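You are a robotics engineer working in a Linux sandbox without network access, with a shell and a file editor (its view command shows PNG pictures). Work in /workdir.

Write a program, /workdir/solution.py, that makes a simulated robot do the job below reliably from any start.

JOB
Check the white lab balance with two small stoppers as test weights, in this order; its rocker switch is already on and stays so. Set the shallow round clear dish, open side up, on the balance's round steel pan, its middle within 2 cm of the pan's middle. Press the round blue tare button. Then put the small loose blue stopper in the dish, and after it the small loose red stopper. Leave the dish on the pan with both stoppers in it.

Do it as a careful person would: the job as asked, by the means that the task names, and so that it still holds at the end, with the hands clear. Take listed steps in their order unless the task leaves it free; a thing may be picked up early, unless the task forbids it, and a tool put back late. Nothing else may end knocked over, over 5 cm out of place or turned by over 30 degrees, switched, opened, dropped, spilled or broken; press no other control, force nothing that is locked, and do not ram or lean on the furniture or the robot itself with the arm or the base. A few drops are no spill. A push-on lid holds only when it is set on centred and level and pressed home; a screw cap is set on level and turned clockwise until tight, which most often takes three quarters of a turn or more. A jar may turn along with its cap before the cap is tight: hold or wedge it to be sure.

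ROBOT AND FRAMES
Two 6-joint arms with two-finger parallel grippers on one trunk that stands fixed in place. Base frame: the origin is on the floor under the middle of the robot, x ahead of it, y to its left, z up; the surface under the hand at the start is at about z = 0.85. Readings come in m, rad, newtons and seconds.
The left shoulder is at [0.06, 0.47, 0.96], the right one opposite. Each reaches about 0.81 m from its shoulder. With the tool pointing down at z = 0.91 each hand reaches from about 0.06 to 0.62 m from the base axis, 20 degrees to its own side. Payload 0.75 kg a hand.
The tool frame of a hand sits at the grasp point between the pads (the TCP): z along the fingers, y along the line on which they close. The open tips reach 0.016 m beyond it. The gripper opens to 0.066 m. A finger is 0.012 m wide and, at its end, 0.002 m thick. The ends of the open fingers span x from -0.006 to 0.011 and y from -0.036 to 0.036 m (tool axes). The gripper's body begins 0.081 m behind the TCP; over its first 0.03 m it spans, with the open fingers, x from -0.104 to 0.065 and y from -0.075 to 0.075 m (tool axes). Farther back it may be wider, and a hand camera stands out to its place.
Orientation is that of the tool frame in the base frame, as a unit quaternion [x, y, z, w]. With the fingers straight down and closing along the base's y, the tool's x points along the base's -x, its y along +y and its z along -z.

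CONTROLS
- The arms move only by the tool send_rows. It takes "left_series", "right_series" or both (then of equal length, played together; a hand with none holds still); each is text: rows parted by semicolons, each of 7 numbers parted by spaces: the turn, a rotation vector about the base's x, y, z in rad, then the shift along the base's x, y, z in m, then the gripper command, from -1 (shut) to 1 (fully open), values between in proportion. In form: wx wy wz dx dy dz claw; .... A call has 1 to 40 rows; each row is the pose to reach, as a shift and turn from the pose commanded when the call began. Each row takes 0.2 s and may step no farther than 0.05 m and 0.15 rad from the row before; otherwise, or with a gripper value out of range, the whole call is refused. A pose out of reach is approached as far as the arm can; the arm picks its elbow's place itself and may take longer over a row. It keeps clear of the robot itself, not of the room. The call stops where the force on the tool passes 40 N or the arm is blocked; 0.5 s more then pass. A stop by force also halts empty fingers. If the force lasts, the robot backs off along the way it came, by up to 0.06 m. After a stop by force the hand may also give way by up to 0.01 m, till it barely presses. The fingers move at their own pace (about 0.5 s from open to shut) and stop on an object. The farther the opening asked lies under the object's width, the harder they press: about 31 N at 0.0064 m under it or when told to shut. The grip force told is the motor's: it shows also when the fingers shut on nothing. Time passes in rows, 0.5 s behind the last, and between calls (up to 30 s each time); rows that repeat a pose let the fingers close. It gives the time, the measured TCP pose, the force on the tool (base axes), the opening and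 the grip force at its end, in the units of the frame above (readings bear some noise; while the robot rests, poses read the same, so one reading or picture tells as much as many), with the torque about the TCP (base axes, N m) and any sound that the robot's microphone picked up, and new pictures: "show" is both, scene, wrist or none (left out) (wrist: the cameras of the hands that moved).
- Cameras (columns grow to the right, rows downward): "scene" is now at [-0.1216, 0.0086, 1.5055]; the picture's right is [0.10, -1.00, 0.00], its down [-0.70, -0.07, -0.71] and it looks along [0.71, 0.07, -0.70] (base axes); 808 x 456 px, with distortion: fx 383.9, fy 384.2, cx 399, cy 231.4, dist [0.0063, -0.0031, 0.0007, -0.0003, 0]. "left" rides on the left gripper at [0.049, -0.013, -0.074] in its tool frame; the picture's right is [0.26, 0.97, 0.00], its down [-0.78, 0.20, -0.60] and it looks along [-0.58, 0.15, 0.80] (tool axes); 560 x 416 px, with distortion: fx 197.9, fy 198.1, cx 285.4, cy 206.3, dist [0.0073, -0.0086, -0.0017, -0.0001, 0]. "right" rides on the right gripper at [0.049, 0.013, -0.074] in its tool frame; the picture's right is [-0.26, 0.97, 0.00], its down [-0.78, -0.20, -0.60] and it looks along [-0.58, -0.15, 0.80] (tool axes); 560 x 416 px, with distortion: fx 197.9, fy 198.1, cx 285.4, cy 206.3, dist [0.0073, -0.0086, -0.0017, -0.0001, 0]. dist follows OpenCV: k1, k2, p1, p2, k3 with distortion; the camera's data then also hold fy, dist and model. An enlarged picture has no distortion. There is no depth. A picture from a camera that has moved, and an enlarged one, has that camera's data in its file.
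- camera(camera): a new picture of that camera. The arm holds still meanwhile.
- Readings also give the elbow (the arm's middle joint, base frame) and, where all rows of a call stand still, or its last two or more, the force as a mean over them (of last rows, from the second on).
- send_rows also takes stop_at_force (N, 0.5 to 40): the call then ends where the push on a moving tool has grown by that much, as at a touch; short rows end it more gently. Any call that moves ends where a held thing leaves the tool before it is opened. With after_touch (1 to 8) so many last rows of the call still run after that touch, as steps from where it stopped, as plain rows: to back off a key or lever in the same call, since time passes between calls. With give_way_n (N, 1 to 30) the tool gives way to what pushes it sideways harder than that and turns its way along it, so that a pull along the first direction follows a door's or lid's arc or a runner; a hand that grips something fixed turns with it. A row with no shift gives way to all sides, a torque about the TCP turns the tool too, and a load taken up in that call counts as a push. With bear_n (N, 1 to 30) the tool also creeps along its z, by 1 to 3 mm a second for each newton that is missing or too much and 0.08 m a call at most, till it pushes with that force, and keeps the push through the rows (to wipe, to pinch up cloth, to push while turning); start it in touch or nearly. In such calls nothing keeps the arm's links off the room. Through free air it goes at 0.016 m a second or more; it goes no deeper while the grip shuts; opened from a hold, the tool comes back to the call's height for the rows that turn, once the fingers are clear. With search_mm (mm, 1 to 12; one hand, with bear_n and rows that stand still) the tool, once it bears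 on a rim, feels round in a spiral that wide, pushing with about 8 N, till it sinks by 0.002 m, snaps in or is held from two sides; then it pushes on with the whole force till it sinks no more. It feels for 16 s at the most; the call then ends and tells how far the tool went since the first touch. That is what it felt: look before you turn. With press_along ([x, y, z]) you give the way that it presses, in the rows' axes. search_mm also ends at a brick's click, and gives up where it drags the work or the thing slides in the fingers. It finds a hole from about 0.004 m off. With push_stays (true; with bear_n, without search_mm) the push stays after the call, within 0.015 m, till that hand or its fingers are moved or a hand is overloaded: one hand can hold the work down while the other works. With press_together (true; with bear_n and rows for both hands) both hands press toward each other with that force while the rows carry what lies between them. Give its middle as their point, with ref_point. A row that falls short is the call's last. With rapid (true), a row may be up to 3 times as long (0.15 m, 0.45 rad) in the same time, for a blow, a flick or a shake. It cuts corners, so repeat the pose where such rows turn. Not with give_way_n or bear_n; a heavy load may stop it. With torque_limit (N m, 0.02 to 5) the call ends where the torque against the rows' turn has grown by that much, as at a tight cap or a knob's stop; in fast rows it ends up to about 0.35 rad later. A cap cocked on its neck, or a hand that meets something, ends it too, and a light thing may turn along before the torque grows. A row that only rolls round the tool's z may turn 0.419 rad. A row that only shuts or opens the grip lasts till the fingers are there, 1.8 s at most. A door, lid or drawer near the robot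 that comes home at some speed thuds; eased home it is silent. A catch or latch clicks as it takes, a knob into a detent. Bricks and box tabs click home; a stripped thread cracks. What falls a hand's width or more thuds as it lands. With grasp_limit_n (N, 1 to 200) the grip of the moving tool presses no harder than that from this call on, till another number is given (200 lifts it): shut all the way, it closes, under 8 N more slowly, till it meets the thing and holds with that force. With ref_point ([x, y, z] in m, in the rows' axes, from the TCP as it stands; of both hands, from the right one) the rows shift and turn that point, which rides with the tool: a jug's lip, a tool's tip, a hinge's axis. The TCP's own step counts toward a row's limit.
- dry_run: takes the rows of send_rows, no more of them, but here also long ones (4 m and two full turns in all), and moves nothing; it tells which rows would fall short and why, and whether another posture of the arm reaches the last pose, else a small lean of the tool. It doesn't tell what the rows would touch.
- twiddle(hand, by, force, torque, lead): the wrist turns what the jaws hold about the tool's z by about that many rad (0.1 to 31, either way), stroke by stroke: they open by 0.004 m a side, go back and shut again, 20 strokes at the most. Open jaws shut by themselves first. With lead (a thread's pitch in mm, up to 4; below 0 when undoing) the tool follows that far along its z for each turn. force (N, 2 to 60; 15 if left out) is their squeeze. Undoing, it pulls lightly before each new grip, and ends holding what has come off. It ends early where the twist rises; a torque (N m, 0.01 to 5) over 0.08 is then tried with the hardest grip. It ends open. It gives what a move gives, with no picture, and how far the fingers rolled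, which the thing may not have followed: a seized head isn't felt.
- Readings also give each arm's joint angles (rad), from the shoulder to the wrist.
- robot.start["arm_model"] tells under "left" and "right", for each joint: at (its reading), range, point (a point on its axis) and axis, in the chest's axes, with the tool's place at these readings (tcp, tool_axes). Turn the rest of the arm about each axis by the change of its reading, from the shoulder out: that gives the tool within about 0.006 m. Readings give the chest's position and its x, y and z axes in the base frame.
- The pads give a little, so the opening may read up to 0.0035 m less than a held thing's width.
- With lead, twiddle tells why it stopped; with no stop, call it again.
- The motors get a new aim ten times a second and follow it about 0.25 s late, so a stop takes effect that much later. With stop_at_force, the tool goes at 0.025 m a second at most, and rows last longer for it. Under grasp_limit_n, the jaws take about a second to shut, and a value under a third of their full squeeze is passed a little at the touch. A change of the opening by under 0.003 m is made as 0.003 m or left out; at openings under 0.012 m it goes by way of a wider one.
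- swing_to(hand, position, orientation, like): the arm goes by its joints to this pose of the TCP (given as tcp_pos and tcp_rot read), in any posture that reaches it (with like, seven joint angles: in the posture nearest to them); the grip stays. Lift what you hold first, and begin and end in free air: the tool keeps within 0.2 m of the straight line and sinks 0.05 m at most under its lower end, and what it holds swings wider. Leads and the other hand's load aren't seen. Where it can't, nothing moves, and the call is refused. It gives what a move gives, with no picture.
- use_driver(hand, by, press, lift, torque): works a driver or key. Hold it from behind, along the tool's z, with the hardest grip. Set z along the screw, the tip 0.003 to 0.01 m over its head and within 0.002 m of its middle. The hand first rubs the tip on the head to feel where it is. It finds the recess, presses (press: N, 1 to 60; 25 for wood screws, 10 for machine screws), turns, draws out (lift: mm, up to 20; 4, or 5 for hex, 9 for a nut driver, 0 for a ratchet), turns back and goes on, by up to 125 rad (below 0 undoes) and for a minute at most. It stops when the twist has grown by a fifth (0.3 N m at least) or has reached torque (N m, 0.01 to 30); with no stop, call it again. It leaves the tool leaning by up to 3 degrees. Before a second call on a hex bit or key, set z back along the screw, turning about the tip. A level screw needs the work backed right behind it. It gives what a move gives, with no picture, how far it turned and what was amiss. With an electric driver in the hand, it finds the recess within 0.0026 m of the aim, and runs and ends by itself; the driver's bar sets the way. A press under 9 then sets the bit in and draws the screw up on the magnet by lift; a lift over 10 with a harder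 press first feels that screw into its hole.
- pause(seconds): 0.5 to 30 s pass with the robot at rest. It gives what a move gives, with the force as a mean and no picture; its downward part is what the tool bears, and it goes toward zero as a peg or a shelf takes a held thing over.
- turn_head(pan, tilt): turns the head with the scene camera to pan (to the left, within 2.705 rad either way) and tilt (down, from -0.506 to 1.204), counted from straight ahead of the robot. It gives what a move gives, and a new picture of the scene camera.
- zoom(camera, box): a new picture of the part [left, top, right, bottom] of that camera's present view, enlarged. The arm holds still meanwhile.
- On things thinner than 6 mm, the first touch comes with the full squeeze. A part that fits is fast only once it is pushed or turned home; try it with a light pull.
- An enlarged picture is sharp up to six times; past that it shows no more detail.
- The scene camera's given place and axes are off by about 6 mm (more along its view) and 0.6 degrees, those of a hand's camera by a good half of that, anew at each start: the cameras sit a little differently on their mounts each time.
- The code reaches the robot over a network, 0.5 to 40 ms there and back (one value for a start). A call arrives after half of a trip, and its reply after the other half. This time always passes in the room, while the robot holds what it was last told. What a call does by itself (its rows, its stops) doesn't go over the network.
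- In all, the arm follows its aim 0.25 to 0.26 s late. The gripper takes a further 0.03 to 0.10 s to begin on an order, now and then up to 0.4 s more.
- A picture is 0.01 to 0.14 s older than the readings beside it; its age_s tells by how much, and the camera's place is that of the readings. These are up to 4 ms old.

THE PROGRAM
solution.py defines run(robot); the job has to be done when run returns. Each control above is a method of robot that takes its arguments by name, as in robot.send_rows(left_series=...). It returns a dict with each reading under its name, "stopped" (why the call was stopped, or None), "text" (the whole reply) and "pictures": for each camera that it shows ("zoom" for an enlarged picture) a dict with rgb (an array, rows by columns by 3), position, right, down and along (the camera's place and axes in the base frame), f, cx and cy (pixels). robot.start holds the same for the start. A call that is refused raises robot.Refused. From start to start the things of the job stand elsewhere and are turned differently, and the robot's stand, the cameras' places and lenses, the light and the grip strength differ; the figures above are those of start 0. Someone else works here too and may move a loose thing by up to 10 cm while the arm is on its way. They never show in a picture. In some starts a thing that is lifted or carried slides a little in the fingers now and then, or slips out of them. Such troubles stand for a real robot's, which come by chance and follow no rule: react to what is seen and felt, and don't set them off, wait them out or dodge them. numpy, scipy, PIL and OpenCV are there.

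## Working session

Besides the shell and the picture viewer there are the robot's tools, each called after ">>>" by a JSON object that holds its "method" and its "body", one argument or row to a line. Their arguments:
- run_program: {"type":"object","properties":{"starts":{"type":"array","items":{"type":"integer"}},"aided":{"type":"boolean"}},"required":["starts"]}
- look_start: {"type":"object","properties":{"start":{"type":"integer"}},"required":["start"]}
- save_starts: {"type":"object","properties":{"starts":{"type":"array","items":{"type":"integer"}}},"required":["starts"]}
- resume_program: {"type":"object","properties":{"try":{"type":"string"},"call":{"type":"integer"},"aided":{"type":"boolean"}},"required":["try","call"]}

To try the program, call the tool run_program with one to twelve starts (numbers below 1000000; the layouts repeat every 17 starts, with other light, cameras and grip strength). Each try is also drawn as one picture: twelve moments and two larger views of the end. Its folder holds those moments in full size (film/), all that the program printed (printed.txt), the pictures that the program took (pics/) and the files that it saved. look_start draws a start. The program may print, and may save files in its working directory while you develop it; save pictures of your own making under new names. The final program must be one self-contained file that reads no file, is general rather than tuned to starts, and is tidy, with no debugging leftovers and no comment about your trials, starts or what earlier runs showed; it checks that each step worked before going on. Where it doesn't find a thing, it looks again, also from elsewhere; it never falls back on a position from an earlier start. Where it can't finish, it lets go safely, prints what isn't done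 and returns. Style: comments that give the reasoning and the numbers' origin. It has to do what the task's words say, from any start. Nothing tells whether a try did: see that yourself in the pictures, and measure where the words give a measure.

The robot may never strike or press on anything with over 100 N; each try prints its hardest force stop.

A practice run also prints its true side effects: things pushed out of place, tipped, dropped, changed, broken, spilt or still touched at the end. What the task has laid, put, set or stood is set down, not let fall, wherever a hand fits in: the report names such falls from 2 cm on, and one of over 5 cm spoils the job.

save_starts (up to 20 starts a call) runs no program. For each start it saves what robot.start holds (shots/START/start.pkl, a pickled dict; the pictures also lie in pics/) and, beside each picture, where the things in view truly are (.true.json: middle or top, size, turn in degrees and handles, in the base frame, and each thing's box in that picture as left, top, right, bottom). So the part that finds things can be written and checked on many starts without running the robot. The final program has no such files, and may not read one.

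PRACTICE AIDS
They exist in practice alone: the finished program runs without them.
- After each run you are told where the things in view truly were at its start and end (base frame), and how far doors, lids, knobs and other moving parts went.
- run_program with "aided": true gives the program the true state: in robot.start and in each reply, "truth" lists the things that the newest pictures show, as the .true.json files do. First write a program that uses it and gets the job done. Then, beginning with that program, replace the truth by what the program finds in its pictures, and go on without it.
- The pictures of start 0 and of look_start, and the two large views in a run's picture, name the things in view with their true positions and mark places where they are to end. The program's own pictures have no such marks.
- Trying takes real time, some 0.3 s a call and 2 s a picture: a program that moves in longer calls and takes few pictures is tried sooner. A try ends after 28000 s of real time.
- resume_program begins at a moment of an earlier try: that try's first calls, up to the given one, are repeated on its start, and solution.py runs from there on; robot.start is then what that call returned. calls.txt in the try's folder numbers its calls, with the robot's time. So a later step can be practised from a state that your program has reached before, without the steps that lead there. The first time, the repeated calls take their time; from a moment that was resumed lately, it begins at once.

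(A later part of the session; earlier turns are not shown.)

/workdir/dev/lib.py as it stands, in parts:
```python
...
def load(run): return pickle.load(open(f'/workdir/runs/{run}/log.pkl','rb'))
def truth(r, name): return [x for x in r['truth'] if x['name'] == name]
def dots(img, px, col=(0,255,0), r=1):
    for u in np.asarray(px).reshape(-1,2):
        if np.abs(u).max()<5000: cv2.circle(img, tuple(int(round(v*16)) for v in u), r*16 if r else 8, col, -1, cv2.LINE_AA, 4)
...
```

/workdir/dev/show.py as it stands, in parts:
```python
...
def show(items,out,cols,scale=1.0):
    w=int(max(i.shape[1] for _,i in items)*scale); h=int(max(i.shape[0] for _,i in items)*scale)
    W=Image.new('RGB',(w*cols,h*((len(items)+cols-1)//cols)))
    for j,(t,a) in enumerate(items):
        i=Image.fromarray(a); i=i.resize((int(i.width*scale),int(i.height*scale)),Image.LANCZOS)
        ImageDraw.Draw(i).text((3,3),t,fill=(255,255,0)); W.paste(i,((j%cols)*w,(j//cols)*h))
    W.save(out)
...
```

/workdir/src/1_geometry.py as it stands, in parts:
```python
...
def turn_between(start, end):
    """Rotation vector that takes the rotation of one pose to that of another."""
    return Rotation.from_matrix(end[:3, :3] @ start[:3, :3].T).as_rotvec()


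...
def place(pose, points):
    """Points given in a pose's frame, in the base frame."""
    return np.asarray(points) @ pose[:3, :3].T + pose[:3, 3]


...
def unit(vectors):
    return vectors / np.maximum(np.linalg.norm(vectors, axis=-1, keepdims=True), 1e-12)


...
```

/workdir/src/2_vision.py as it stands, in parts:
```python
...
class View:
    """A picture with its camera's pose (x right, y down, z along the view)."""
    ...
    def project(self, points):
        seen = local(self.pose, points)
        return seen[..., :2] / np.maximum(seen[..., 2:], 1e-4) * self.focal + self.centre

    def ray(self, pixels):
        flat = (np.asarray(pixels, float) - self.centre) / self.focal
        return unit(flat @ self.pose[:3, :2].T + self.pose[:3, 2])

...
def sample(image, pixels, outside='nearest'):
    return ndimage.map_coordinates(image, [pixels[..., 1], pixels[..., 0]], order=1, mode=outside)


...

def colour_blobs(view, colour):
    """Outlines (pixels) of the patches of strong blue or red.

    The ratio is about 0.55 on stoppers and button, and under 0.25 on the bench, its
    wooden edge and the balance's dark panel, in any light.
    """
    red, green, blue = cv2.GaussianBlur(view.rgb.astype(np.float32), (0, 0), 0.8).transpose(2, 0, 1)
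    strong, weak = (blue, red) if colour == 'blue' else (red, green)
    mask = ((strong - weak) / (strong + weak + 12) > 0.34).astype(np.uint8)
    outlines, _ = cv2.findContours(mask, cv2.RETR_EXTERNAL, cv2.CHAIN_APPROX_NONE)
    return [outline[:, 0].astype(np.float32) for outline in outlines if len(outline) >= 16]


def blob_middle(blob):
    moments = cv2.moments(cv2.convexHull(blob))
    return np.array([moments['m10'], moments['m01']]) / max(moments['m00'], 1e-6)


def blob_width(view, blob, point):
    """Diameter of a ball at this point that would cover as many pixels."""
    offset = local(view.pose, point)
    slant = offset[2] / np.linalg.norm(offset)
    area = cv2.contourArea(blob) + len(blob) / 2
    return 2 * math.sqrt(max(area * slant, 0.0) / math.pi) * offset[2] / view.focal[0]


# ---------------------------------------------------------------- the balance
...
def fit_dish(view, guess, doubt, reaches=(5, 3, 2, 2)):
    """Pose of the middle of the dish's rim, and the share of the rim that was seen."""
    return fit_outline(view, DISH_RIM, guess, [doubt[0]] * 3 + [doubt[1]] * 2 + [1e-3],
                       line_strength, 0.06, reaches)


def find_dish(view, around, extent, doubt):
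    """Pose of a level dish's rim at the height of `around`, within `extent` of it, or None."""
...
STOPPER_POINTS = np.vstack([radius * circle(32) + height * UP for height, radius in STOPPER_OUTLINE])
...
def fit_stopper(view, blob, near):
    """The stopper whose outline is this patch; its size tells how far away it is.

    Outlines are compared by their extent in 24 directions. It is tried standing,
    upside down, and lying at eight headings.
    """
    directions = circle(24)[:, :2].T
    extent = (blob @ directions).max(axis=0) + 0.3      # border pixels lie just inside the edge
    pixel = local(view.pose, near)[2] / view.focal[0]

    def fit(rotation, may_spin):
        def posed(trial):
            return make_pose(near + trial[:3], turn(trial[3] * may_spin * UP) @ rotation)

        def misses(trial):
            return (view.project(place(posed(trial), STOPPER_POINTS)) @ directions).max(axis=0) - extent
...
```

```bash
cd /workdir; cat dev/lib.py dev/show.py dev/mont.py dev/kin.py dev/base.py; cat solution.py | head -150
```

```text
import glob, pickle, sys, time
for _f in sorted(glob.glob('/workdir/src/*.py')): exec(compile(open(_f).read(), _f, 'exec'))
np.set_printoptions(suppress=True, linewidth=200, precision=4)
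def load(run): return pickle.load(open(f'/workdir/runs/{run}/log.pkl','rb'))
def truth(r, name): return [x for x in r['truth'] if x['name'] == name]
def dots(img, px, col=(0,255,0), r=1):
    for u in np.asarray(px).reshape(-1,2):
        if np.abs(u).max()<5000: cv2.circle(img, tuple(int(round(v*16)) for v in u), r*16 if r else 8, col, -1, cv2.LINE_AA, 4)
sys.path.insert(0,'/workdir/dev')
from show import show
import sys,pickle,re
from PIL import Image, ImageDraw
def show(items,out,cols,scale=1.0):
    w=int(max(i.shape[1] for _,i in items)*scale); h=int(max(i.shape[0] for _,i in items)*scale)
    W=Image.new('RGB',(w*cols,h*((len(items)+cols-1)//cols)))
    for j,(t,a) in enumerate(items):
        i=Image.fromarray(a); i=i.resize((int(i.width*scale),int(i.height*scale)),Image.LANCZOS)
        ImageDraw.Draw(i).text((3,3),t,fill=(255,255,0)); W.paste(i,((j%cols)*w,(j//cols)*h))
    W.save(out)
if __name__=='__main__':
    items=[]
    for run in sys.argv[5:]:
        for t,r in pickle.load(open(f'runs/{run}/log.pkl','rb')):
            if re.search(sys.argv[4],t):
                for c,p in (r.get('pictures') or {}).items(): items.append((t,p['rgb']))
    show(items,sys.argv[1],int(sys.argv[2]),float(sys.argv[3]))
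import sys
from PIL import Image, ImageDraw
def mont(files, out, cols, scale=1.0):
    ims=[Image.open(f).convert('RGB') for f in files]
    w=int(max(i.width for i in ims)*scale); h=int(max(i.height for i in ims)*scale)
    W=Image.new('RGB',(w*cols,h*((len(ims)+cols-1)//cols)))
    for j,(i,f) in enumerate(zip(ims,files)):
        i=i.resize((int(i.width*scale),int(i.height*scale)),Image.LANCZOS)
        ImageDraw.Draw(i).text((3,3),f.split('/')[-1],fill=(255,255,0))
        W.paste(i,((j%cols)*w,(j//cols)*h))
    W.save(out)
if __name__=='__main__':
    mont(sys.argv[4:], sys.argv[1], int(sys.argv[2]), float(sys.argv[3]))
import numpy as np, math
from scipy.spatial.transform import Rotation as Rot
class Kin:
    def __init__(s, start, hand):
        m = start['arm_model'][hand]
        s.idx = [i for i, a in enumerate(m['axis']) if np.linalg.norm(a) > 0.5]
        C = np.array(start['chest axes']).T; c = np.array(start['chest position'])
        s.at = np.array(m['at'])[s.idx]
        s.lim = np.array(m['range'])[s.idx]
        s.ax = np.array(m['axis'])[s.idx] @ C.T; s.ax /= np.linalg.norm(s.ax, axis=1)[:, None]
        s.pt = np.array(m['point'])[s.idx] @ C.T + c
        s.tcp = C @ m['tcp'] + c
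        s.R = Rot.from_matrix(C @ np.array(m['tool_axes']).T).as_matrix()
    def fk(s, q):
        R, t = np.eye(3), np.zeros(3); A = []; P = []
        for a, p, d in zip(s.ax, s.pt, q - s.at):
            A.append(R @ a); P.append(R @ p + t)
            Q = Rot.from_rotvec(a * d).as_matrix()
            t = t + R @ (p - Q @ p); R = R @ Q
        x = R @ s.tcp + t
        A = np.array(A); P = np.array(P)
        J = np.vstack([np.cross(A, x - P).T, A.T])
        return x, R @ s.R, J
    def ik(s, p, R, q):
        q = q.copy()
        for _ in range(100):
            x, Q, J = s.fk(q)
            e = np.r_[p - x, Rot.from_matrix(R @ Q.T).as_rotvec()]
            if np.abs(e).max() < 1e-6: return q
            d = np.linalg.solve(J.T @ J + 1e-6 * np.eye(6), J.T @ e)
            q += d * min(1, 0.3 / np.abs(d).max())
        return None
import pickle, math
import numpy as np
from scipy.spatial.transform import Rotation as Rot

SH = {'left': np.array([0.06, 0.47, 0.96]), 'right': np.array([0.06, -0.47, 0.96])}
LOG = []
def rec(tag, r):
    LOG.append((tag, dict(r)))
    return r
def dump():
    pickle.dump(LOG, open('log.pkl', 'wb'))
def tool_rot(yaw, tilt=0.0, roll=0.0):
    down = Rot.from_matrix([[-1, 0, 0], [0, 1, 0], [0, 0, -1]])
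    return Rot.from_euler('z', yaw) * Rot.from_euler('y', -tilt) * down * Rot.from_euler('z', roll)
def azim(hand, p):
    d = np.asarray(p)[:2] - SH[hand][:2]
    return math.atan2(d[1], d[0])
class Arm:
    def __init__(s, robot, hand):
        s.robot, s.hand = robot, hand
        s.r = robot.start
        s.claw = 1.0
        s.cp, s.cr = s.pos.copy(), s.rot
    @property
    def pos(s): return np.array(s.r[s.hand + '_tcp_pos'])
    @property
    def rot(s): return Rot.from_quat(s.r[s.hand + '_tcp_rot'])
    def go(s, p, R=None, claw=None, step=0.04, hold=0, tag='', rel=False, **kw):
        p0, R0 = (s.pos, s.rot) if rel else (s.cp, s.cr)
        dp = np.asarray(p) - p0
        w = np.zeros(3) if R is None else (R * R0.inv()).as_rotvec()
        n = max(1, int(math.ceil(max(np.linalg.norm(dp) / step, np.linalg.norm(w) / 0.13))))
        if claw is not None: s.claw = claw
        rows = [np.r_[w * k / n, dp * k / n, s.claw] for k in list(range(1, n + 1)) + [n] * hold]
        txt = '; '.join(' '.join('%.5f' % v for v in r) for r in rows)
        s.r = rec(tag, s.robot.send_rows(**{s.hand + '_series': txt}, **kw))
        s.cp = s.cp + dp; s.cr = Rot.from_rotvec(w) * s.cr
        print(tag, 't=%.1f' % s.r['time_s'], 'cmd', s.cp.round(4), 'err mm', ((s.pos - s.cp) * 1000).round(1), 'rot err', np.degrees((s.rot * s.cr.inv()).as_rotvec()).round(1),
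              'F', s.r[s.hand + '_wrist_force'], 'w', s.r[s.hand + '_width'], s.r[s.hand + '_finger_force'], s.r['stopped'])
        return s.r
def project(pic, P):
    d = np.asarray(P) - pic['position']
    z = d @ pic['along']
    return np.stack([pic['cx'] + pic['f'] * (d @ pic['right']) / z, pic['cy'] + pic.get('fy', pic['f']) * (d @ pic['down']) / z], -1)
def truth(r, name):
    t = r['truth']
    t = t['things'] if isinstance(t, dict) else t
    return [x for x in t if x['name'] == name]
import pickle, math
import numpy as np
from scipy.spatial.transform import Rotation as Rot

SH = {'left': np.array([0.06, 0.47, 0.96]), 'right': np.array([0.06, -0.47, 0.96])}
LOG = []
def rec(tag, r):
    LOG.append((tag, dict(r)))
    return r
def dump():
    pickle.dump(LOG, open('log.pkl', 'wb'))
def tool_rot(yaw, tilt=0.0, roll=0.0):
    down = Rot.from_matrix([[-1, 0, 0], [0, 1, 0], [0, 0, -1]])
    return Rot.from_euler('z', yaw) * Rot.from_euler('y', -tilt) * down * Rot.from_euler('z', roll)
def azim(hand, p):
    d = np.asarray(p)[:2] - SH[hand][:2]
    return math.atan2(d[1], d[0])
class Arm:
    def __init__(s, robot, hand):
        s.robot, s.hand = robot, hand
        s.r = robot.start
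        s.claw = 1.0
        s.cp, s.cr = s.pos.copy(), s.rot
    @property
    def pos(s): return np.array(s.r[s.hand + '_tcp_pos'])
    @property
    def rot(s): return Rot.from_quat(s.r[s.hand + '_tcp_rot'])
    def go(s, p, R=None, claw=None, step=0.04, hold=0, tag='', rel=False, **kw):
        p0, R0 = (s.pos, s.rot) if rel else (s.cp, s.cr)
        dp = np.asarray(p) - p0
        w = np.zeros(3) if R is None else (R * R0.inv()).as_rotvec()
        n = max(1, int(math.ceil(max(np.linalg.norm(dp) / step, np.linalg.norm(w) / 0.13))))
        if claw is not None: s.claw = claw
        rows = [np.r_[w * k / n, dp * k / n, s.claw] for k in list(range(1, n + 1)) + [n] * hold]
        txt = '; '.join(' '.join('%.5f' % v for v in r) for r in rows)
        s.r = rec(tag, s.robot.send_rows(**{s.hand + '_series': txt}, **kw))
        s.cp = s.cp + dp; s.cr = Rot.from_rotvec(w) * s.cr
        print(tag, 't=%.1f' % s.r['time_s'], 'cmd', s.cp.round(4), 'err mm', ((s.pos - s.cp) * 1000).round(1), 'rot err', np.degrees((s.rot * s.cr.inv()).as_rotvec()).round(1),
              'F', s.r[s.hand + '_wrist_force'], 'w', s.r[s.hand + '_width'], s.r[s.hand + '_finger_force'], s.r['stopped'])
        return s.r
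def project(pic, P):
    d = np.asarray(P) - pic['position']
    z = d @ pic['along']
    return np.stack([pic['cx'] + pic['f'] * (d @ pic['right']) / z, pic['cy'] + pic.get('fy', pic['f']) * (d @ pic['down']) / z], -1)
def truth(r, name):
    t = r['truth']
    t = t['things'] if isinstance(t, dict) else t
    return [x for x in t if x['name'] == name]
import numpy as np, math
from scipy.spatial.transform import Rotation as Rot
class Kin:
    def __init__(s, start, hand):
        m = start['arm_model'][hand]
        s.idx = [i for i, a in enumerate(m['axis']) if np.linalg.norm(a) > 0.5]
        C = np.array(start['chest axes']).T; c = np.array(start['chest position'])
        s.at = np.array(m['at'])[s.idx]
        s.lim = np.array(m['range'])[s.idx]
        s.ax = np.array(m['axis'])[s.idx] @ C.T; s.ax /= np.linalg.norm(s.ax, axis=1)[:, None]
        s.pt = np.array(m['point'])[s.idx] @ C.T + c
        s.tcp = C @ m['tcp'] + c
        s.R = Rot.from_matrix(C @ np.array(m['tool_axes']).T).as_matrix()
    def fk(s, q):
        R, t = np.eye(3), np.zeros(3); A = []; P = []
        for a, p, d in zip(s.ax, s.pt, q - s.at):
            A.append(R @ a); P.append(R @ p + t)
            Q = Rot.from_rotvec(a * d).as_matrix()
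            t = t + R @ (p - Q @ p); R = R @ Q
        x = R @ s.tcp + t
        A = np.array(A); P = np.array(P)
        J = np.vstack([np.cross(A, x - P).T, A.T])
        return x, R @ s.R, J
    def ik(s, p, R, q):
        q = q.copy()
        for _ in range(100):
            x, Q, J = s.fk(q)
            e = np.r_[p - x, Rot.from_matrix(R @ Q.T).as_rotvec()]
            if np.abs(e).max() < 1e-6: return q
            d = np.linalg.solve(J.T @ J + 1e-6 * np.eye(6), J.T @ e)
            q += d * min(1, 0.3 / np.abs(d).max())
        return None
def run(robot):
    try: main(robot)
    finally: dump()
def zoom_at(robot, cam, pic, P, hw, tag):
    H, W = pic['rgb'].shape[:2]
    u, v = project(pic, P); hh = hw * H / W
    u = min(max(u, hw), W - hw); v = min(max(v, hh), H - hh)
    return rec(tag, robot.zoom(camera=cam, box=[int(u - hw), int(v - hh), int(u + hw), int(v + hh)]))
def main(robot):
    rec('start', robot.start)
    global print
    print = lambda *a, **k: None
    dish = np.array(truth(robot.start, 'petri dish')[0]['centre'])
    st = [np.array(x['centre']) for x in truth(robot.start, 'spare stopper')]
    L, R = Arm(robot, 'left'), Arm(robot, 'right')
    R.go([0.3, -0.45, 1.15], tool_rot(0), tag='park R')
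    L.go([0.3, 0.47, 1.15], tool_rot(0), tag='park L')
    r = rec('head', robot.turn_head(pan=0.1, tilt=0.85))
    pic = r['pictures']['scene']
    zoom_at(robot, 'scene', pic, [0.42, 0.2, 0.86], 404 * pic['f'] / 900, 'wide1')
    zoom_at(robot, 'scene', pic, [0.42, -0.25, 0.86], 404 * pic['f'] / 900, 'wide2')
    zoom_at(robot, 'scene', pic, [0.57, 0.26, 0.9], 68, 'bal')
    t = math.radians(22)
    az = azim('left', dish); side = np.array([-math.sin(az), math.cos(az), 0]) * 0.044
    L.go(dish + side + [0, 0, 0.2], tool_rot(az, t), claw=-0.2)
    for z in (0.09, 0.05):
        r = L.go(dish + side + [0, 0, z], tag='dish %g' % z, show='wrist')
        zoom_at(robot, 'left', r['pictures']['left'], dish, 150, 'dishz %g' % z)
    L.go(dish + [0, 0, 0.15], tag='up')
    red = st[1]
    for z in (0.15, 0.08, 0.045):
        r = L.go(red + [0, 0, z], tool_rot(azim('left', red), t), claw=0.1, tag='red %g' % z, show='wrist')
        zoom_at(robot, 'left', r['pictures']['left'], red, 60, 'redz %g' % z)
    L.go(red + [0, 0, 0.17], tag='up')
    if abs(dish[1] - 0.208) < 0.002:
        P = np.array([0.25, 0.2, 1.05])
        for k, (yaw, c) in enumerate([(0, 0), (math.pi / 2, 0), (-math.pi / 2, 0)]):
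            r = L.go(P, tool_rot(0.4, 0.75) * Rot.from_euler('z', yaw), claw=c, hold=2, tag='show')
            zoom_at(robot, 'scene', pic, P - L.rot.apply([0, 0, 0.04]), 130, 'grip%d' % k)
        L.go(P, tool_rot(0))
    L.go([0.3, 0.47, 1.15], tool_rot(0), tag='park L')
    blue = st[0]
    for z in (0.2, 0.1, 0.055):
        r = R.go(blue + [0, 0, z], tool_rot(azim('right', blue) * 0.5, t), claw=0.1, tag='blue %g' % z, show='wrist')
        zoom_at(robot, 'right', r['pictures']['right'], blue, 60, 'bluez %g' % z)
```

View /workdir/start0/pics/000_scene.png

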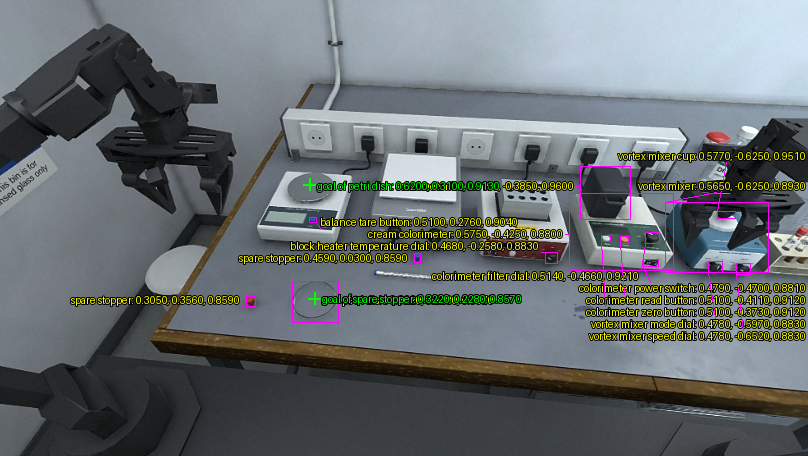

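```bash
cd /workdir; python dev/show.py /tmp/a.png 4 0.7 'dish|red|blue|wide1' 004_start5; python - <<'E'
exec(open('dev/lib.py').read())
s=pickle.load(open('shots/5/start.pkl','rb'))
print(s['arm_model'])
import json,glob
for t in json.load(open(glob.glob('shots/5/pics/*scene.true.json')[0])): print(t)
E
```

```text
{'left': {'at': [0.64595, -0.11275, 0.0, 1.409, 0.00192, 1.85755, 0.64263], 'range': [[-3.05433, 3.05433], [-1.81514, 1.22173], [0.0, 0.0], [0.03491, 3.10669], [-3.05433, 3.05433], [-1.8326, 2.19911], [-3.05433, 3.05433]], 'point': [[0.06, 0.47, -0.048], [0.06, 0.47, 0.0], [0.06, 0.47, 0.0], [0.0803, 0.4547, 0.3048], [0.234, 0.3388, 0.359], [0.3109, 0.2809, 0.3861], [0.3097, 0.2815, 0.2814]], 'axis': [[0.0, 0.0, -1.0], [0.6019, 0.7986, 0.0], [0.0, 0.0, 0.0], [0.6019, 0.7986, 0.0], [-0.7686, 0.5794, -0.2711], [0.6023, 0.7982, -0.0019], [0.0109, -0.0059, 0.9999]], 'slides': [False, False, False, False, False, False, False], 'tcp': [0.3088, 0.2821, 0.1864], 'tool_axes': [[-0.9999, 0.003, 0.0102], [0.0031, 1.0, 0.0058], [-0.0101, 0.0059, -0.9999]]}, 'right': {'at': [1.08786, 0.52953, 0.0, 0.79884, 0.00087, 1.82736, 1.08629], 'range': [[-3.05433, 3.05433], [-1.81514, 1.22173], [0.0, 0.0], [0.03491, 3.10669], [-3.05433, 3.05433], [-1.8326, 2.19911], [-3.05433, 3.05433]], 'point': [[0.06, -0.47, -0.0481], [0.06, -0.47, 0.0], [0.06, -0.47, 0.0], [0.1542, -0.2903, 0.2288], [0.2444, -0.1183, 0.2768], [0.2895, -0.0323, 0.3008], [0.2887, -0.0336, 0.1961]], 'axis': [[0.0, 0.0, 1.0], [-0.8857, 0.4643, 0.0], [0.0, 0.0, 0.0], [-0.8857, 0.4643, 0.0], [0.4508, 0.8598, 0.2401], [-0.8857, 0.4642, 0.0008], [-0.0072, -0.0122, -0.9999]], 'slides': [False, False, False, False, False, False, False], 'tcp': [0.2881, -0.0348, 0.1011], 'tool_axes': [[-1.0, -0.0009, 0.0065], [-0.001, 0.9999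, -0.0121], [-0.0065, -0.0122, -0.9999]]}}
time_s
things
```

View /tmp/a.png

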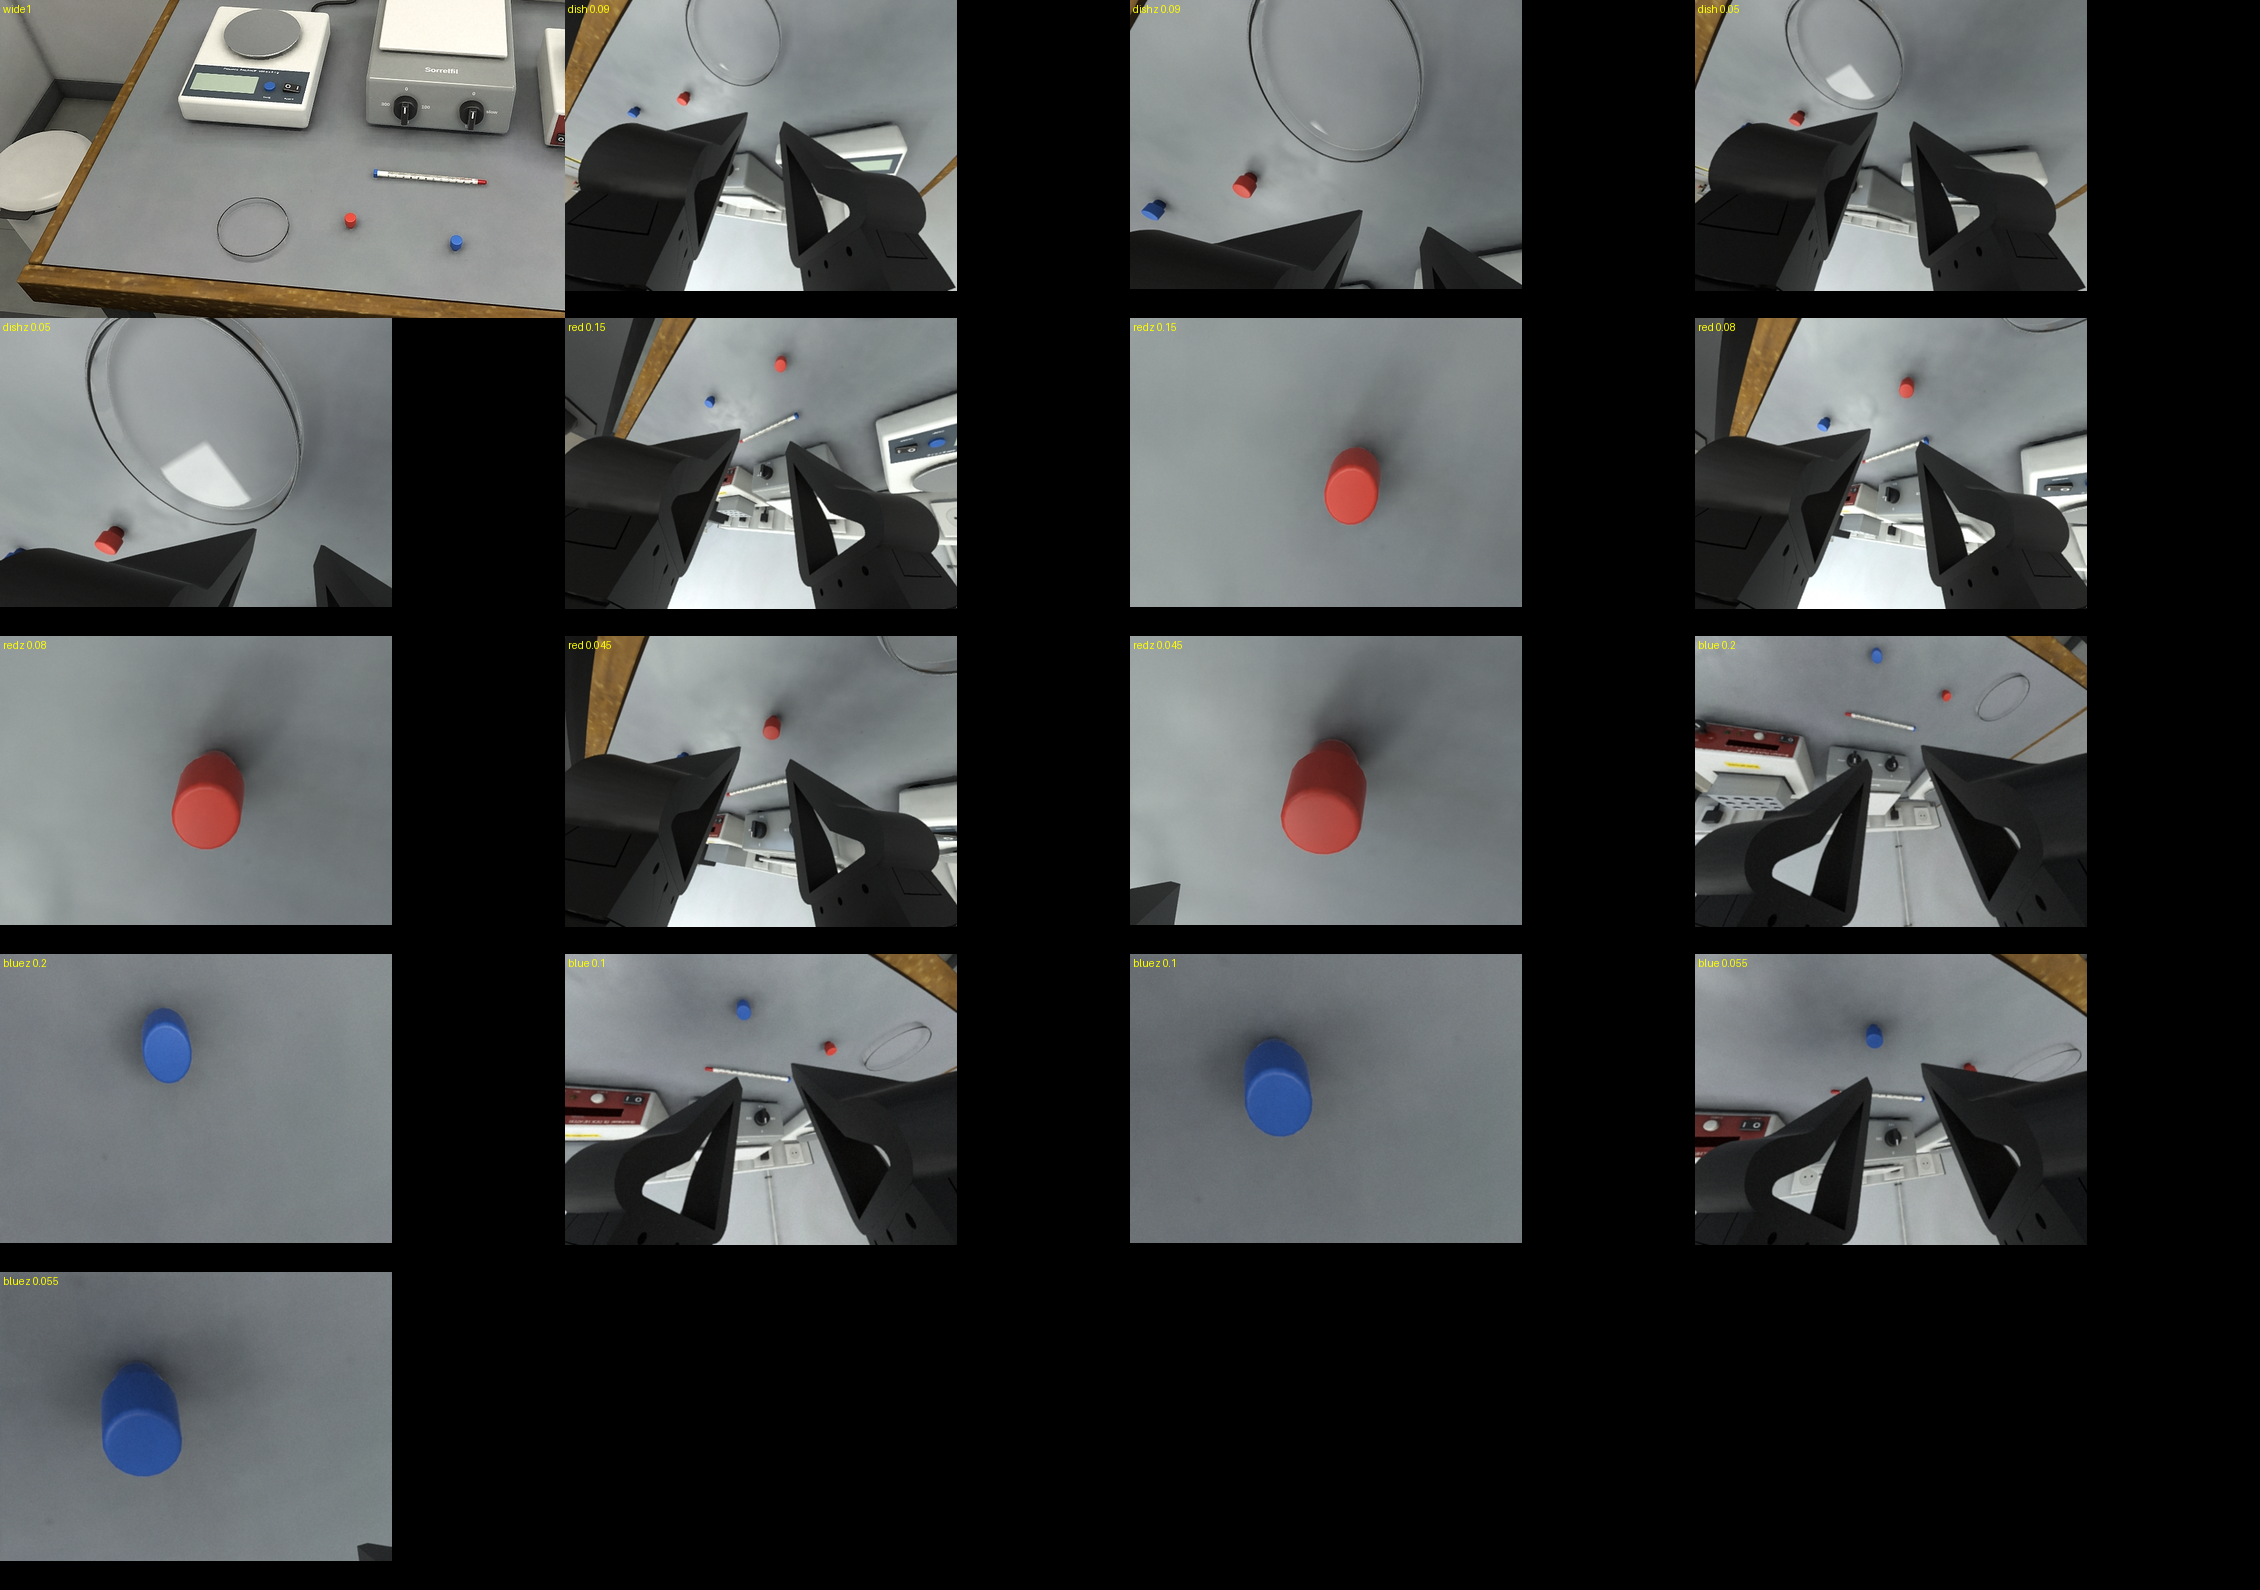

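```bash
cd /workdir; python - <<'E'
import re
s=open('src/2_vision.py').read()
old=s[s.index('def colour_blobs'):s.index('def blob_middle')]
new='''def colour_blobs(view, colour):
    """Outlines (pixels) of the patches of strong blue or red.

    The ratio is about 0.55 on stoppers and button, and under 0.25 on the bench, its
    wooden edge and the balance's dark panel, in any light.
    """
    red, green, blue = cv2.GaussianBlur(view.rgb.astype(np.float32), (0, 0), 0.8).transpose(2, 0, 1)
    strong, weak = (blue, red) if colour == 'blue' else (red, green)
    excess = strong - weak
    mask = (excess / (strong + weak + 12) > 0.34).astype(np.uint8)
    outlines, _ = cv2.findContours(mask, cv2.RETR_EXTERNAL, cv2.CHAIN_APPROX_NONE)
    blobs = []
    for outline in outlines:
        if len(outline) >= 16:
            # A threshold moves with the light; the steepest fall of colour does not.
            pixels = outline[:, 0].astype(float)
            outward = unit(pixels - pixels.mean(axis=0))
            steps = np.arange(-5, 6.01, 0.125)
            profiles = sample(excess, pixels[:, None] + steps[:, None] * outward[:, None])
            slopes = ndimage.gaussian_filter1d(profiles, 5.0, order=1)[:, 24:-24]
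            shifts = ndimage.median_filter(steps[24:-24][slopes.argmin(axis=1)], 5, mode='wrap')
            blobs.append((pixels + shifts[:, None] * outward).astype(np.float32))
    return blobs


'''
s=s.replace(old,new)
s=s.replace("    area = cv2.contourArea(blob) + len(blob) / 2\n","    area = cv2.contourArea(blob)\n")
s=s.replace("(blob @ directions).max(axis=0) + 0.3      # border pixels lie just inside the edge","(blob @ directions).max(axis=0)")
open('src/2_vision.py','w').write(s)
E
cat > /tmp/t.py <<'E'
exec(open('dev/lib.py').read())
items=[]
for run in ['004_start5','004_start12']:
    log=load(run); st=truth(log[0][1],'spare stopper')
    for t,r in log:
        if re.match('redz|bluez|wide1',t) if (re:=__import__('re')) else 0:
          for col in (['red'] if 'red' in t else ['blue'] if 'blue' in t else ['red','blue']):
            P=np.array(st[col=='red']['centre']); P[2]=0.8628
            v=View(r['pictures']['zoom'])
            b=min(colour_blobs(v,col),key=lambda b:np.linalg.norm(blob_middle(b)-v.project(P)))
            near=v.origin+v.ray(blob_middle(b))*np.linalg.norm(P-v.origin)
            s=fit_stopper(v,b,near)
            d=np.linalg.norm(s.pose[:3,3]-v.origin); d0=np.linalg.norm(P-v.origin)
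            print(run,t,col,'range %.4f read %.4f diff %.1f'%(d,d0,1000*(d-d0)),'misfit %.3f'%(s.misfit*1000),s.lying,'w %.1f'%(1000*blob_width(v,b,near)),((s.pose[:3,3]-P)*1000).round(1))
            c=blob_middle(b).astype(int); R=int(np.ptp(b,axis=0).max()*0.7); k=300/(2*R)
            M=np.array([[k,0,150-k*c[0]],[0,k,150-k*c[1]]])
            im=cv2.warpAffine(v.rgb,M,(300,300),flags=cv2.INTER_CUBIC)
            dots(im,b*k+M[:,2],(255,255,0),0); dots(im,v.project(place(s.pose,STOPPER_POINTS))*k+M[:,2],(0,255,0),1)
            items.append((t,im))
show(items,'/tmp/a.png',8,0.8)
E
python /tmp/t.py
```

```text
004_start5 wide1 red range 0.7814 read 0.7842 diff -2.7 misfit 0.135 False w 16.5 [1.  4.9 4.7]
004_start5 wide1 blue range 0.7679 read 0.7701 diff -2.2 misfit 0.193 False w 16.4 [1.8 4.6 3.6]
004_start5 redz 0.15 red range 0.2086 read 0.2110 diff -2.5 misfit 0.174 False w 15.3 [6.5 3.2 3.6]
004_start5 redz 0.08 red range 0.1545 read 0.1518 diff 2.6 misfit 0.179 False w 15.8 [ 4.4 -0.7 -1. ]
004_start5 redz 0.045 red range 0.1237 read 0.1205 diff 3.2 misfit 0.166 False w 16.0 [ 2.3 -2.2 -1.5]
004_start5 bluez 0.2 blue range 0.2448 read 0.2604 diff -15.5 misfit 0.073 False w 15.8 [ -8.5 -12.2  12.6]
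004_start5 bluez 0.1 blue range 0.1605 read 0.1702 diff -9.7 misfit 0.074 False w 16.6 [ -4.1 -12.3   7.1]
004_start5 bluez 0.055 blue range 0.1266 read 0.1339 diff -7.3 misfit 0.064 False w 17.2 [ -1.9 -11.8   5.3]
004_start12 wide1 red range 0.8905 read 0.8802 diff 10.2 misfit 0.184 False w 16.8 [ 7.7  3.2 -6.2]
004_start12 wide1 blue range 0.7696 read 0.7704 diff -0.8 misfit 0.131 False w 16.3 [0.  0.2 1. ]
004_start12 redz 0.15 red range 0.2041 read 0.2104 diff -6.3 misfit 0.118 False w 15.8 [-6.2 -3.3  5.1]
004_start12 redz 0.08 red range 0.1484 read 0.1504 diff -2.0 misfit 0.175 False w 16.3 [-4.1 -1.3  0.4]
004_start12 redz 0.045 red range 0.1183 read 0.1213 diff -3.0 misfit 0.110 False w 16.9 [-4.1  0.5  0.7]
004_start12 bluez 0.2 blue range 0.2424 read 0.2633 diff -21.0 misfit 0.191 False w 16.0 [-25.8   3.6  15.8]
004_start12 bluez 0.1 blue range 0.1588 read 0.1747 diff -15.9 misfit 0.173 False w 16.9 [-16.5  -2.7  10. ]
004_start12 bluez 0.055 blue range 0.1232 read 0.1361 diff -12.9 misfit 0.183 False w 17.7 [-11.2  -5.4   7.3]
```

View /tmp/a.png

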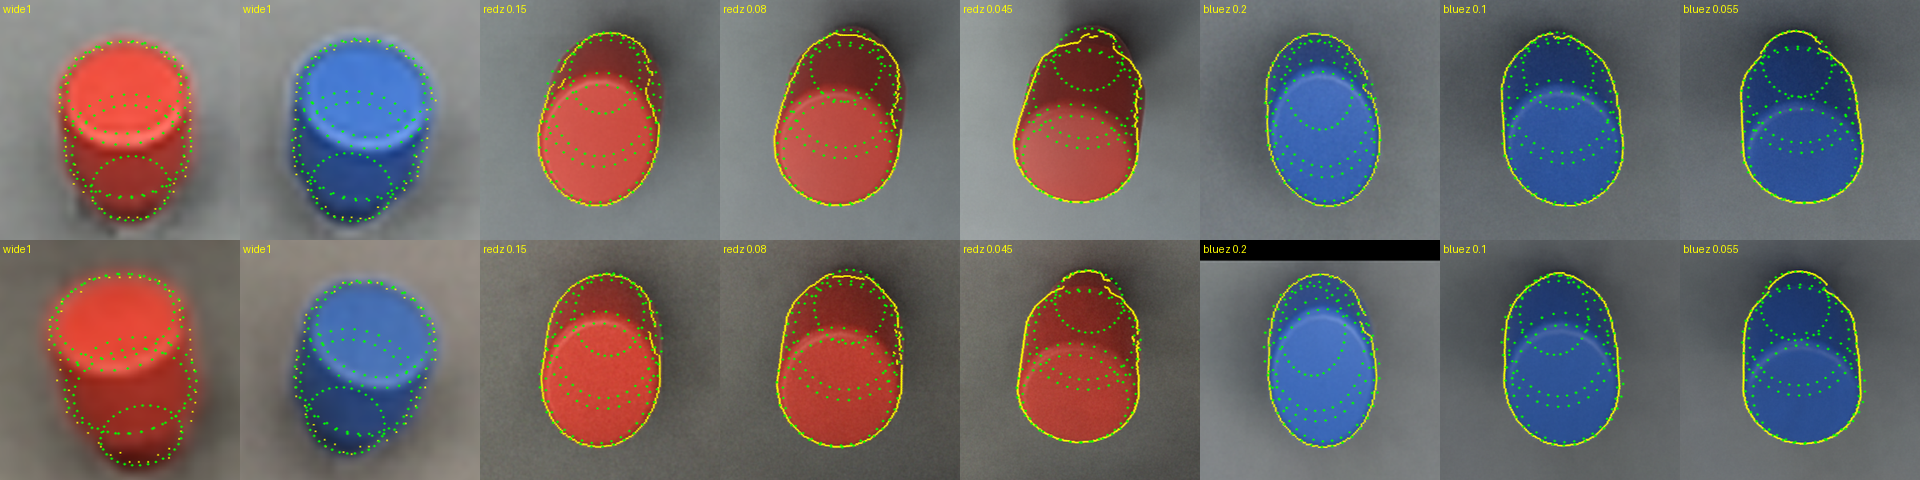

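```bash
cd /workdir; cat > /tmp/t2.py <<'E'
exec(open('dev/lib.py').read())
log=load('004_start5')
r=[r for t,r in log if t=='redz 0.045'][0]
v=View(r['pictures']['zoom'])
b=max(colour_blobs(v,'red'),key=len); c=blob_middle(b).astype(int)
row=v.rgb[c[1]-25, c[0]+35:c[0]+75:2]; print(row.T)
a=row.astype(float); print(((a[:,0]-a[:,1])/(a[:,0]+a[:,1]+12)).round(2))
row=v.rgb[c[1]-100:c[1]-60:2, c[0]+20]; print(row.T)
a=row.astype(float); print(((a[:,0]-a[:,1])/(a[:,0]+a[:,1]+12)).round(2))
E
python /tmp/t2.py
```

```text
[[ 93  93  90  91  88  85  88  85  85  85  86  89  86 102  93  92  91  91  93  93]
 [ 34  33  31  33  32  32  36  34  36  38  42  47  51  92  96  94  95  95  97  96]
 [ 30  29  27  29  29  29  33  32  34  37  41  45  49  92  96  95  94  95  96  97]]
[ 0.42  0.43  0.44  0.43  0.42  0.41  0.38  0.39  0.37  0.35  0.31  0.28  0.23  0.05 -0.01 -0.01 -0.02 -0.02 -0.02 -0.01]
[[65 63 60 55 51 47 50 70 66 68 69 72 72 71 73 77 91 90 90 90]
 [65 62 58 52 48 42 41 45 33 31 30 32 31 29 29 27 35 32 32 32]
 [67 63 60 53 49 44 41 44 31 30 29 29 29 27 27 24 31 28 28 28]]
[0.   0.01 0.02 0.03 0.03 0.05 0.09 0.2  0.3  0.33 0.35 0.34 0.36 0.38 0.39 0.43 0.41 0.43 0.43 0.43]
```

```bash
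cd /workdir; python - <<'E'
s=open('src/2_vision.py').read()
s=s.replace("""            steps = np.arange(-5, 6.01, 0.125)
""","""            steps = np.arange(-4.5, 7.51, 0.125) * max(1.0, len(pixels) / 140)
""")
open('src/2_vision.py','w').write(s)
E
python /tmp/t.py
```

```text
004_start5 wide1 red range 0.7814 read 0.7842 diff -2.7 misfit 0.135 False w 16.5 [1.  4.9 4.7]
004_start5 wide1 blue range 0.7679 read 0.7701 diff -2.2 misfit 0.193 False w 16.4 [1.8 4.6 3.6]
004_start5 redz 0.15 red range 0.2070 read 0.2110 diff -4.0 misfit 0.148 False w 15.6 [6.1 3.7 5. ]
004_start5 redz 0.08 red range 0.1507 read 0.1518 diff -1.1 misfit 0.170 False w 16.2 [2.8 0.8 2.2]
004_start5 redz 0.045 red range 0.1212 read 0.1205 diff 0.6 misfit 0.154 False w 16.5 [ 1.1 -0.9  0.3]
004_start5 bluez 0.2 blue range 0.2444 read 0.2604 diff -15.9 misfit 0.046 False w 15.9 [ -8.6 -12.2  13. ]
004_start5 bluez 0.1 blue range 0.1603 read 0.1702 diff -9.9 misfit 0.058 False w 16.6 [ -4.2 -12.3   7.2]
004_start5 bluez 0.055 blue range 0.1265 read 0.1339 diff -7.4 misfit 0.061 False w 17.2 [ -2.  -11.8   5.4]
004_start12 wide1 red range 0.8905 read 0.8802 diff 10.2 misfit 0.184 False w 16.8 [ 7.7  3.2 -6.2]
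004_start12 wide1 blue range 0.7696 read 0.7704 diff -0.8 misfit 0.131 False w 16.3 [0.  0.2 1. ]
004_start12 redz 0.15 red range 0.2034 read 0.2104 diff -7.0 misfit 0.079 False w 15.8 [-6.4 -3.1  5.7]
004_start12 redz 0.08 red range 0.1474 read 0.1504 diff -2.9 misfit 0.134 False w 16.4 [-4.6 -1.   1.2]
004_start12 redz 0.045 red range 0.1180 read 0.1213 diff -3.4 misfit 0.115 False w 17.0 [-4.3  0.6  1. ]
004_start12 bluez 0.2 blue range 0.2419 read 0.2633 diff -21.5 misfit 0.191 False w 16.1 [-26.    3.6  16.3]
004_start12 bluez 0.1 blue range 0.1587 read 0.1747 diff -16.0 misfit 0.182 False w 16.9 [-16.5  -2.7  10.2]
004_start12 bluez 0.055 blue range 0.1232 read 0.1361 diff -12.9 misfit 0.191 False w 17.7 [-11.2  -5.4   7.3]
```

View /tmp/a.png

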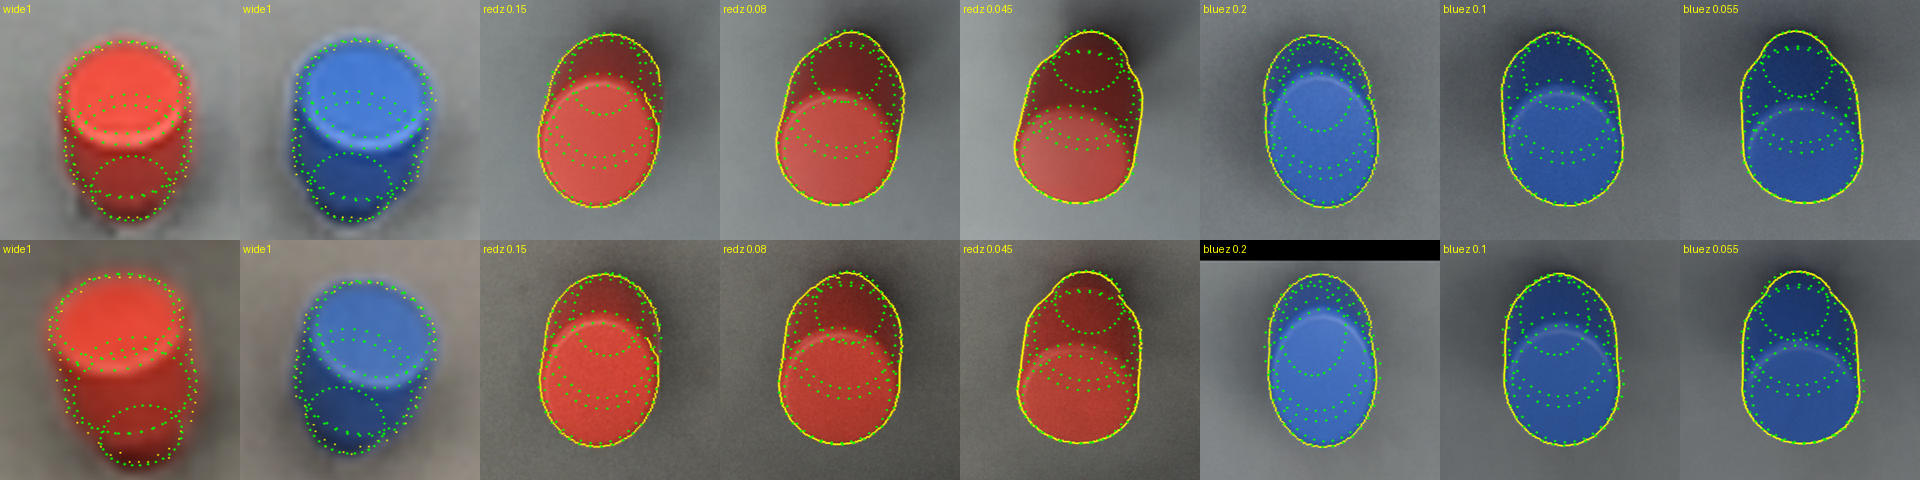

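```bash
cd /workdir; cat > /tmp/t2.py <<'E'
exec(open('dev/lib.py').read())
for run in ['004_start5','004_start12']:
    log=load(run); st=truth(log[0][1],'spare stopper'); print(st[0])
    for col in ('red','blue'):
        S=[];C=[];Rs=[]
        for t,r in log:
            if t.startswith(col+'z'):
                P=np.array(st[col=='red']['centre']); P[2]=0.8628
                v=View(r['pictures']['zoom'])
                b=min(colour_blobs(v,col),key=lambda b:np.linalg.norm(blob_middle(b)-v.project(P)))
                s=fit_stopper(v,b,v.origin+v.ray(blob_middle(b))*np.linalg.norm(P-v.origin))
                S.append(s.pose[:3,3]-v.origin); C.append(v.origin); Rs.append(v.pose)
        print(run,col,[round(np.linalg.norm(C[i]-C[j])/np.linalg.norm(S[i]-S[j]),3) for i,j in ((0,1),(1,2),(0,2))], np.degrees(turn_between(Rs[0],Rs[2])).round(1))
    D=np.array(truth(log[0][1],'petri dish')[0]['centre']); print(truth(log[0][1],'petri dish')[0]); S=[];C=[]
    for t,r in log:
        if t.startswith('dish'):
            v=View(list(r['pictures'].values())[0])
            best=None
            for dz in (-0.02,-0.01,0,0.01,0.02):
                p=find_dish(v,np.r_[D[:2],0.864+dz],0.04,(0.01,0.1))
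                if p is not None:
                    p,sh=fit_dish(v,p,(0.01,0.1))
                    if best is None or sh>best[1]: best=p,sh
            print(t,None if best is None else ((best[0][:3,3]-D).round(4),best[0][:3,2].round(3),round(best[1],2)))
E
python /tmp/t2.py
```

```text
{'name': 'spare stopper', 'centre': [0.305, -0.041, 0.859], 'size': [0.014, 0.014, 0.019], 'yaw': 165.0, 'tilt': 0, 'foot_top_z': [0.85, 0.869]}
004_start5 red [np.float64(1.046), np.float64(1.05), np.float64(1.047)] [-0.6 -0.3 -0. ]
004_start5 blue [np.float64(1.061), np.float64(1.046), np.float64(1.056)] [ 0.7 -0.5  0.1]
{'name': 'petri dish', 'centre': [0.304, 0.208, 0.857], 'size': [0.088, 0.088, 0.014], 'yaw': 37.0, 'tilt': 0, 'foot_top_z': [0.85, 0.864]}
dish 0.09 (array([ 0.0021,  0.003 , -0.0013]), array([-0.033,  0.014,  0.999]), np.float64(0.9))
dishz 0.09 (array([ 0.0024,  0.0032, -0.0009]), array([-0.027,  0.005,  1.   ]), np.float64(0.96))
dish 0.05 (array([ 0.0004,  0.0003, -0.0003]), array([-0.021,  0.002,  1.   ]), np.float64(0.96))
dishz 0.05 (array([0.0006, 0.0004, 0.0006]), array([-0.022, -0.002,  1.   ]), np.float64(0.94))
{'name': 'spare stopper', 'centre': [0.291, -0.114, 0.859], 'size': [0.014, 0.014, 0.019], 'yaw': 36.0, 'tilt': 0, 'foot_top_z': [0.85, 0.869]}
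004_start12 red [np.float64(1.075), np.float64(1.006), np.float64(1.049)] [-0.1 -0.2  0.3]
004_start12 blue [np.float64(1.059), np.float64(1.057), np.float64(1.059)] [ 0.7 -0.6  0.2]
{'name': 'petri dish', 'centre': [0.3, 0.129, 0.857], 'size': [0.088, 0.088, 0.014], 'yaw': -118.0, 'tilt': 0, 'foot_top_z': [0.85, 0.864]}
dish 0.09 (array([-0.0031, -0.0031,  0.0032]), array([0.037, 0.088, 0.995]), np.float64(0.92))
dishz 0.09 (array([-0.003 , -0.0029,  0.0039]), array([0.025, 0.082, 0.996]), np.float64(0.96))
dish 0.05 (array([-0.0017, -0.0017,  0.0034]), array([0.037, 0.079, 0.996]), np.float64(0.72))
dishz 0.05 (array([-0.0016, -0.0013,  0.0044]), array([0.027, 0.07 , 0.997]), np.float64(0.65))
```

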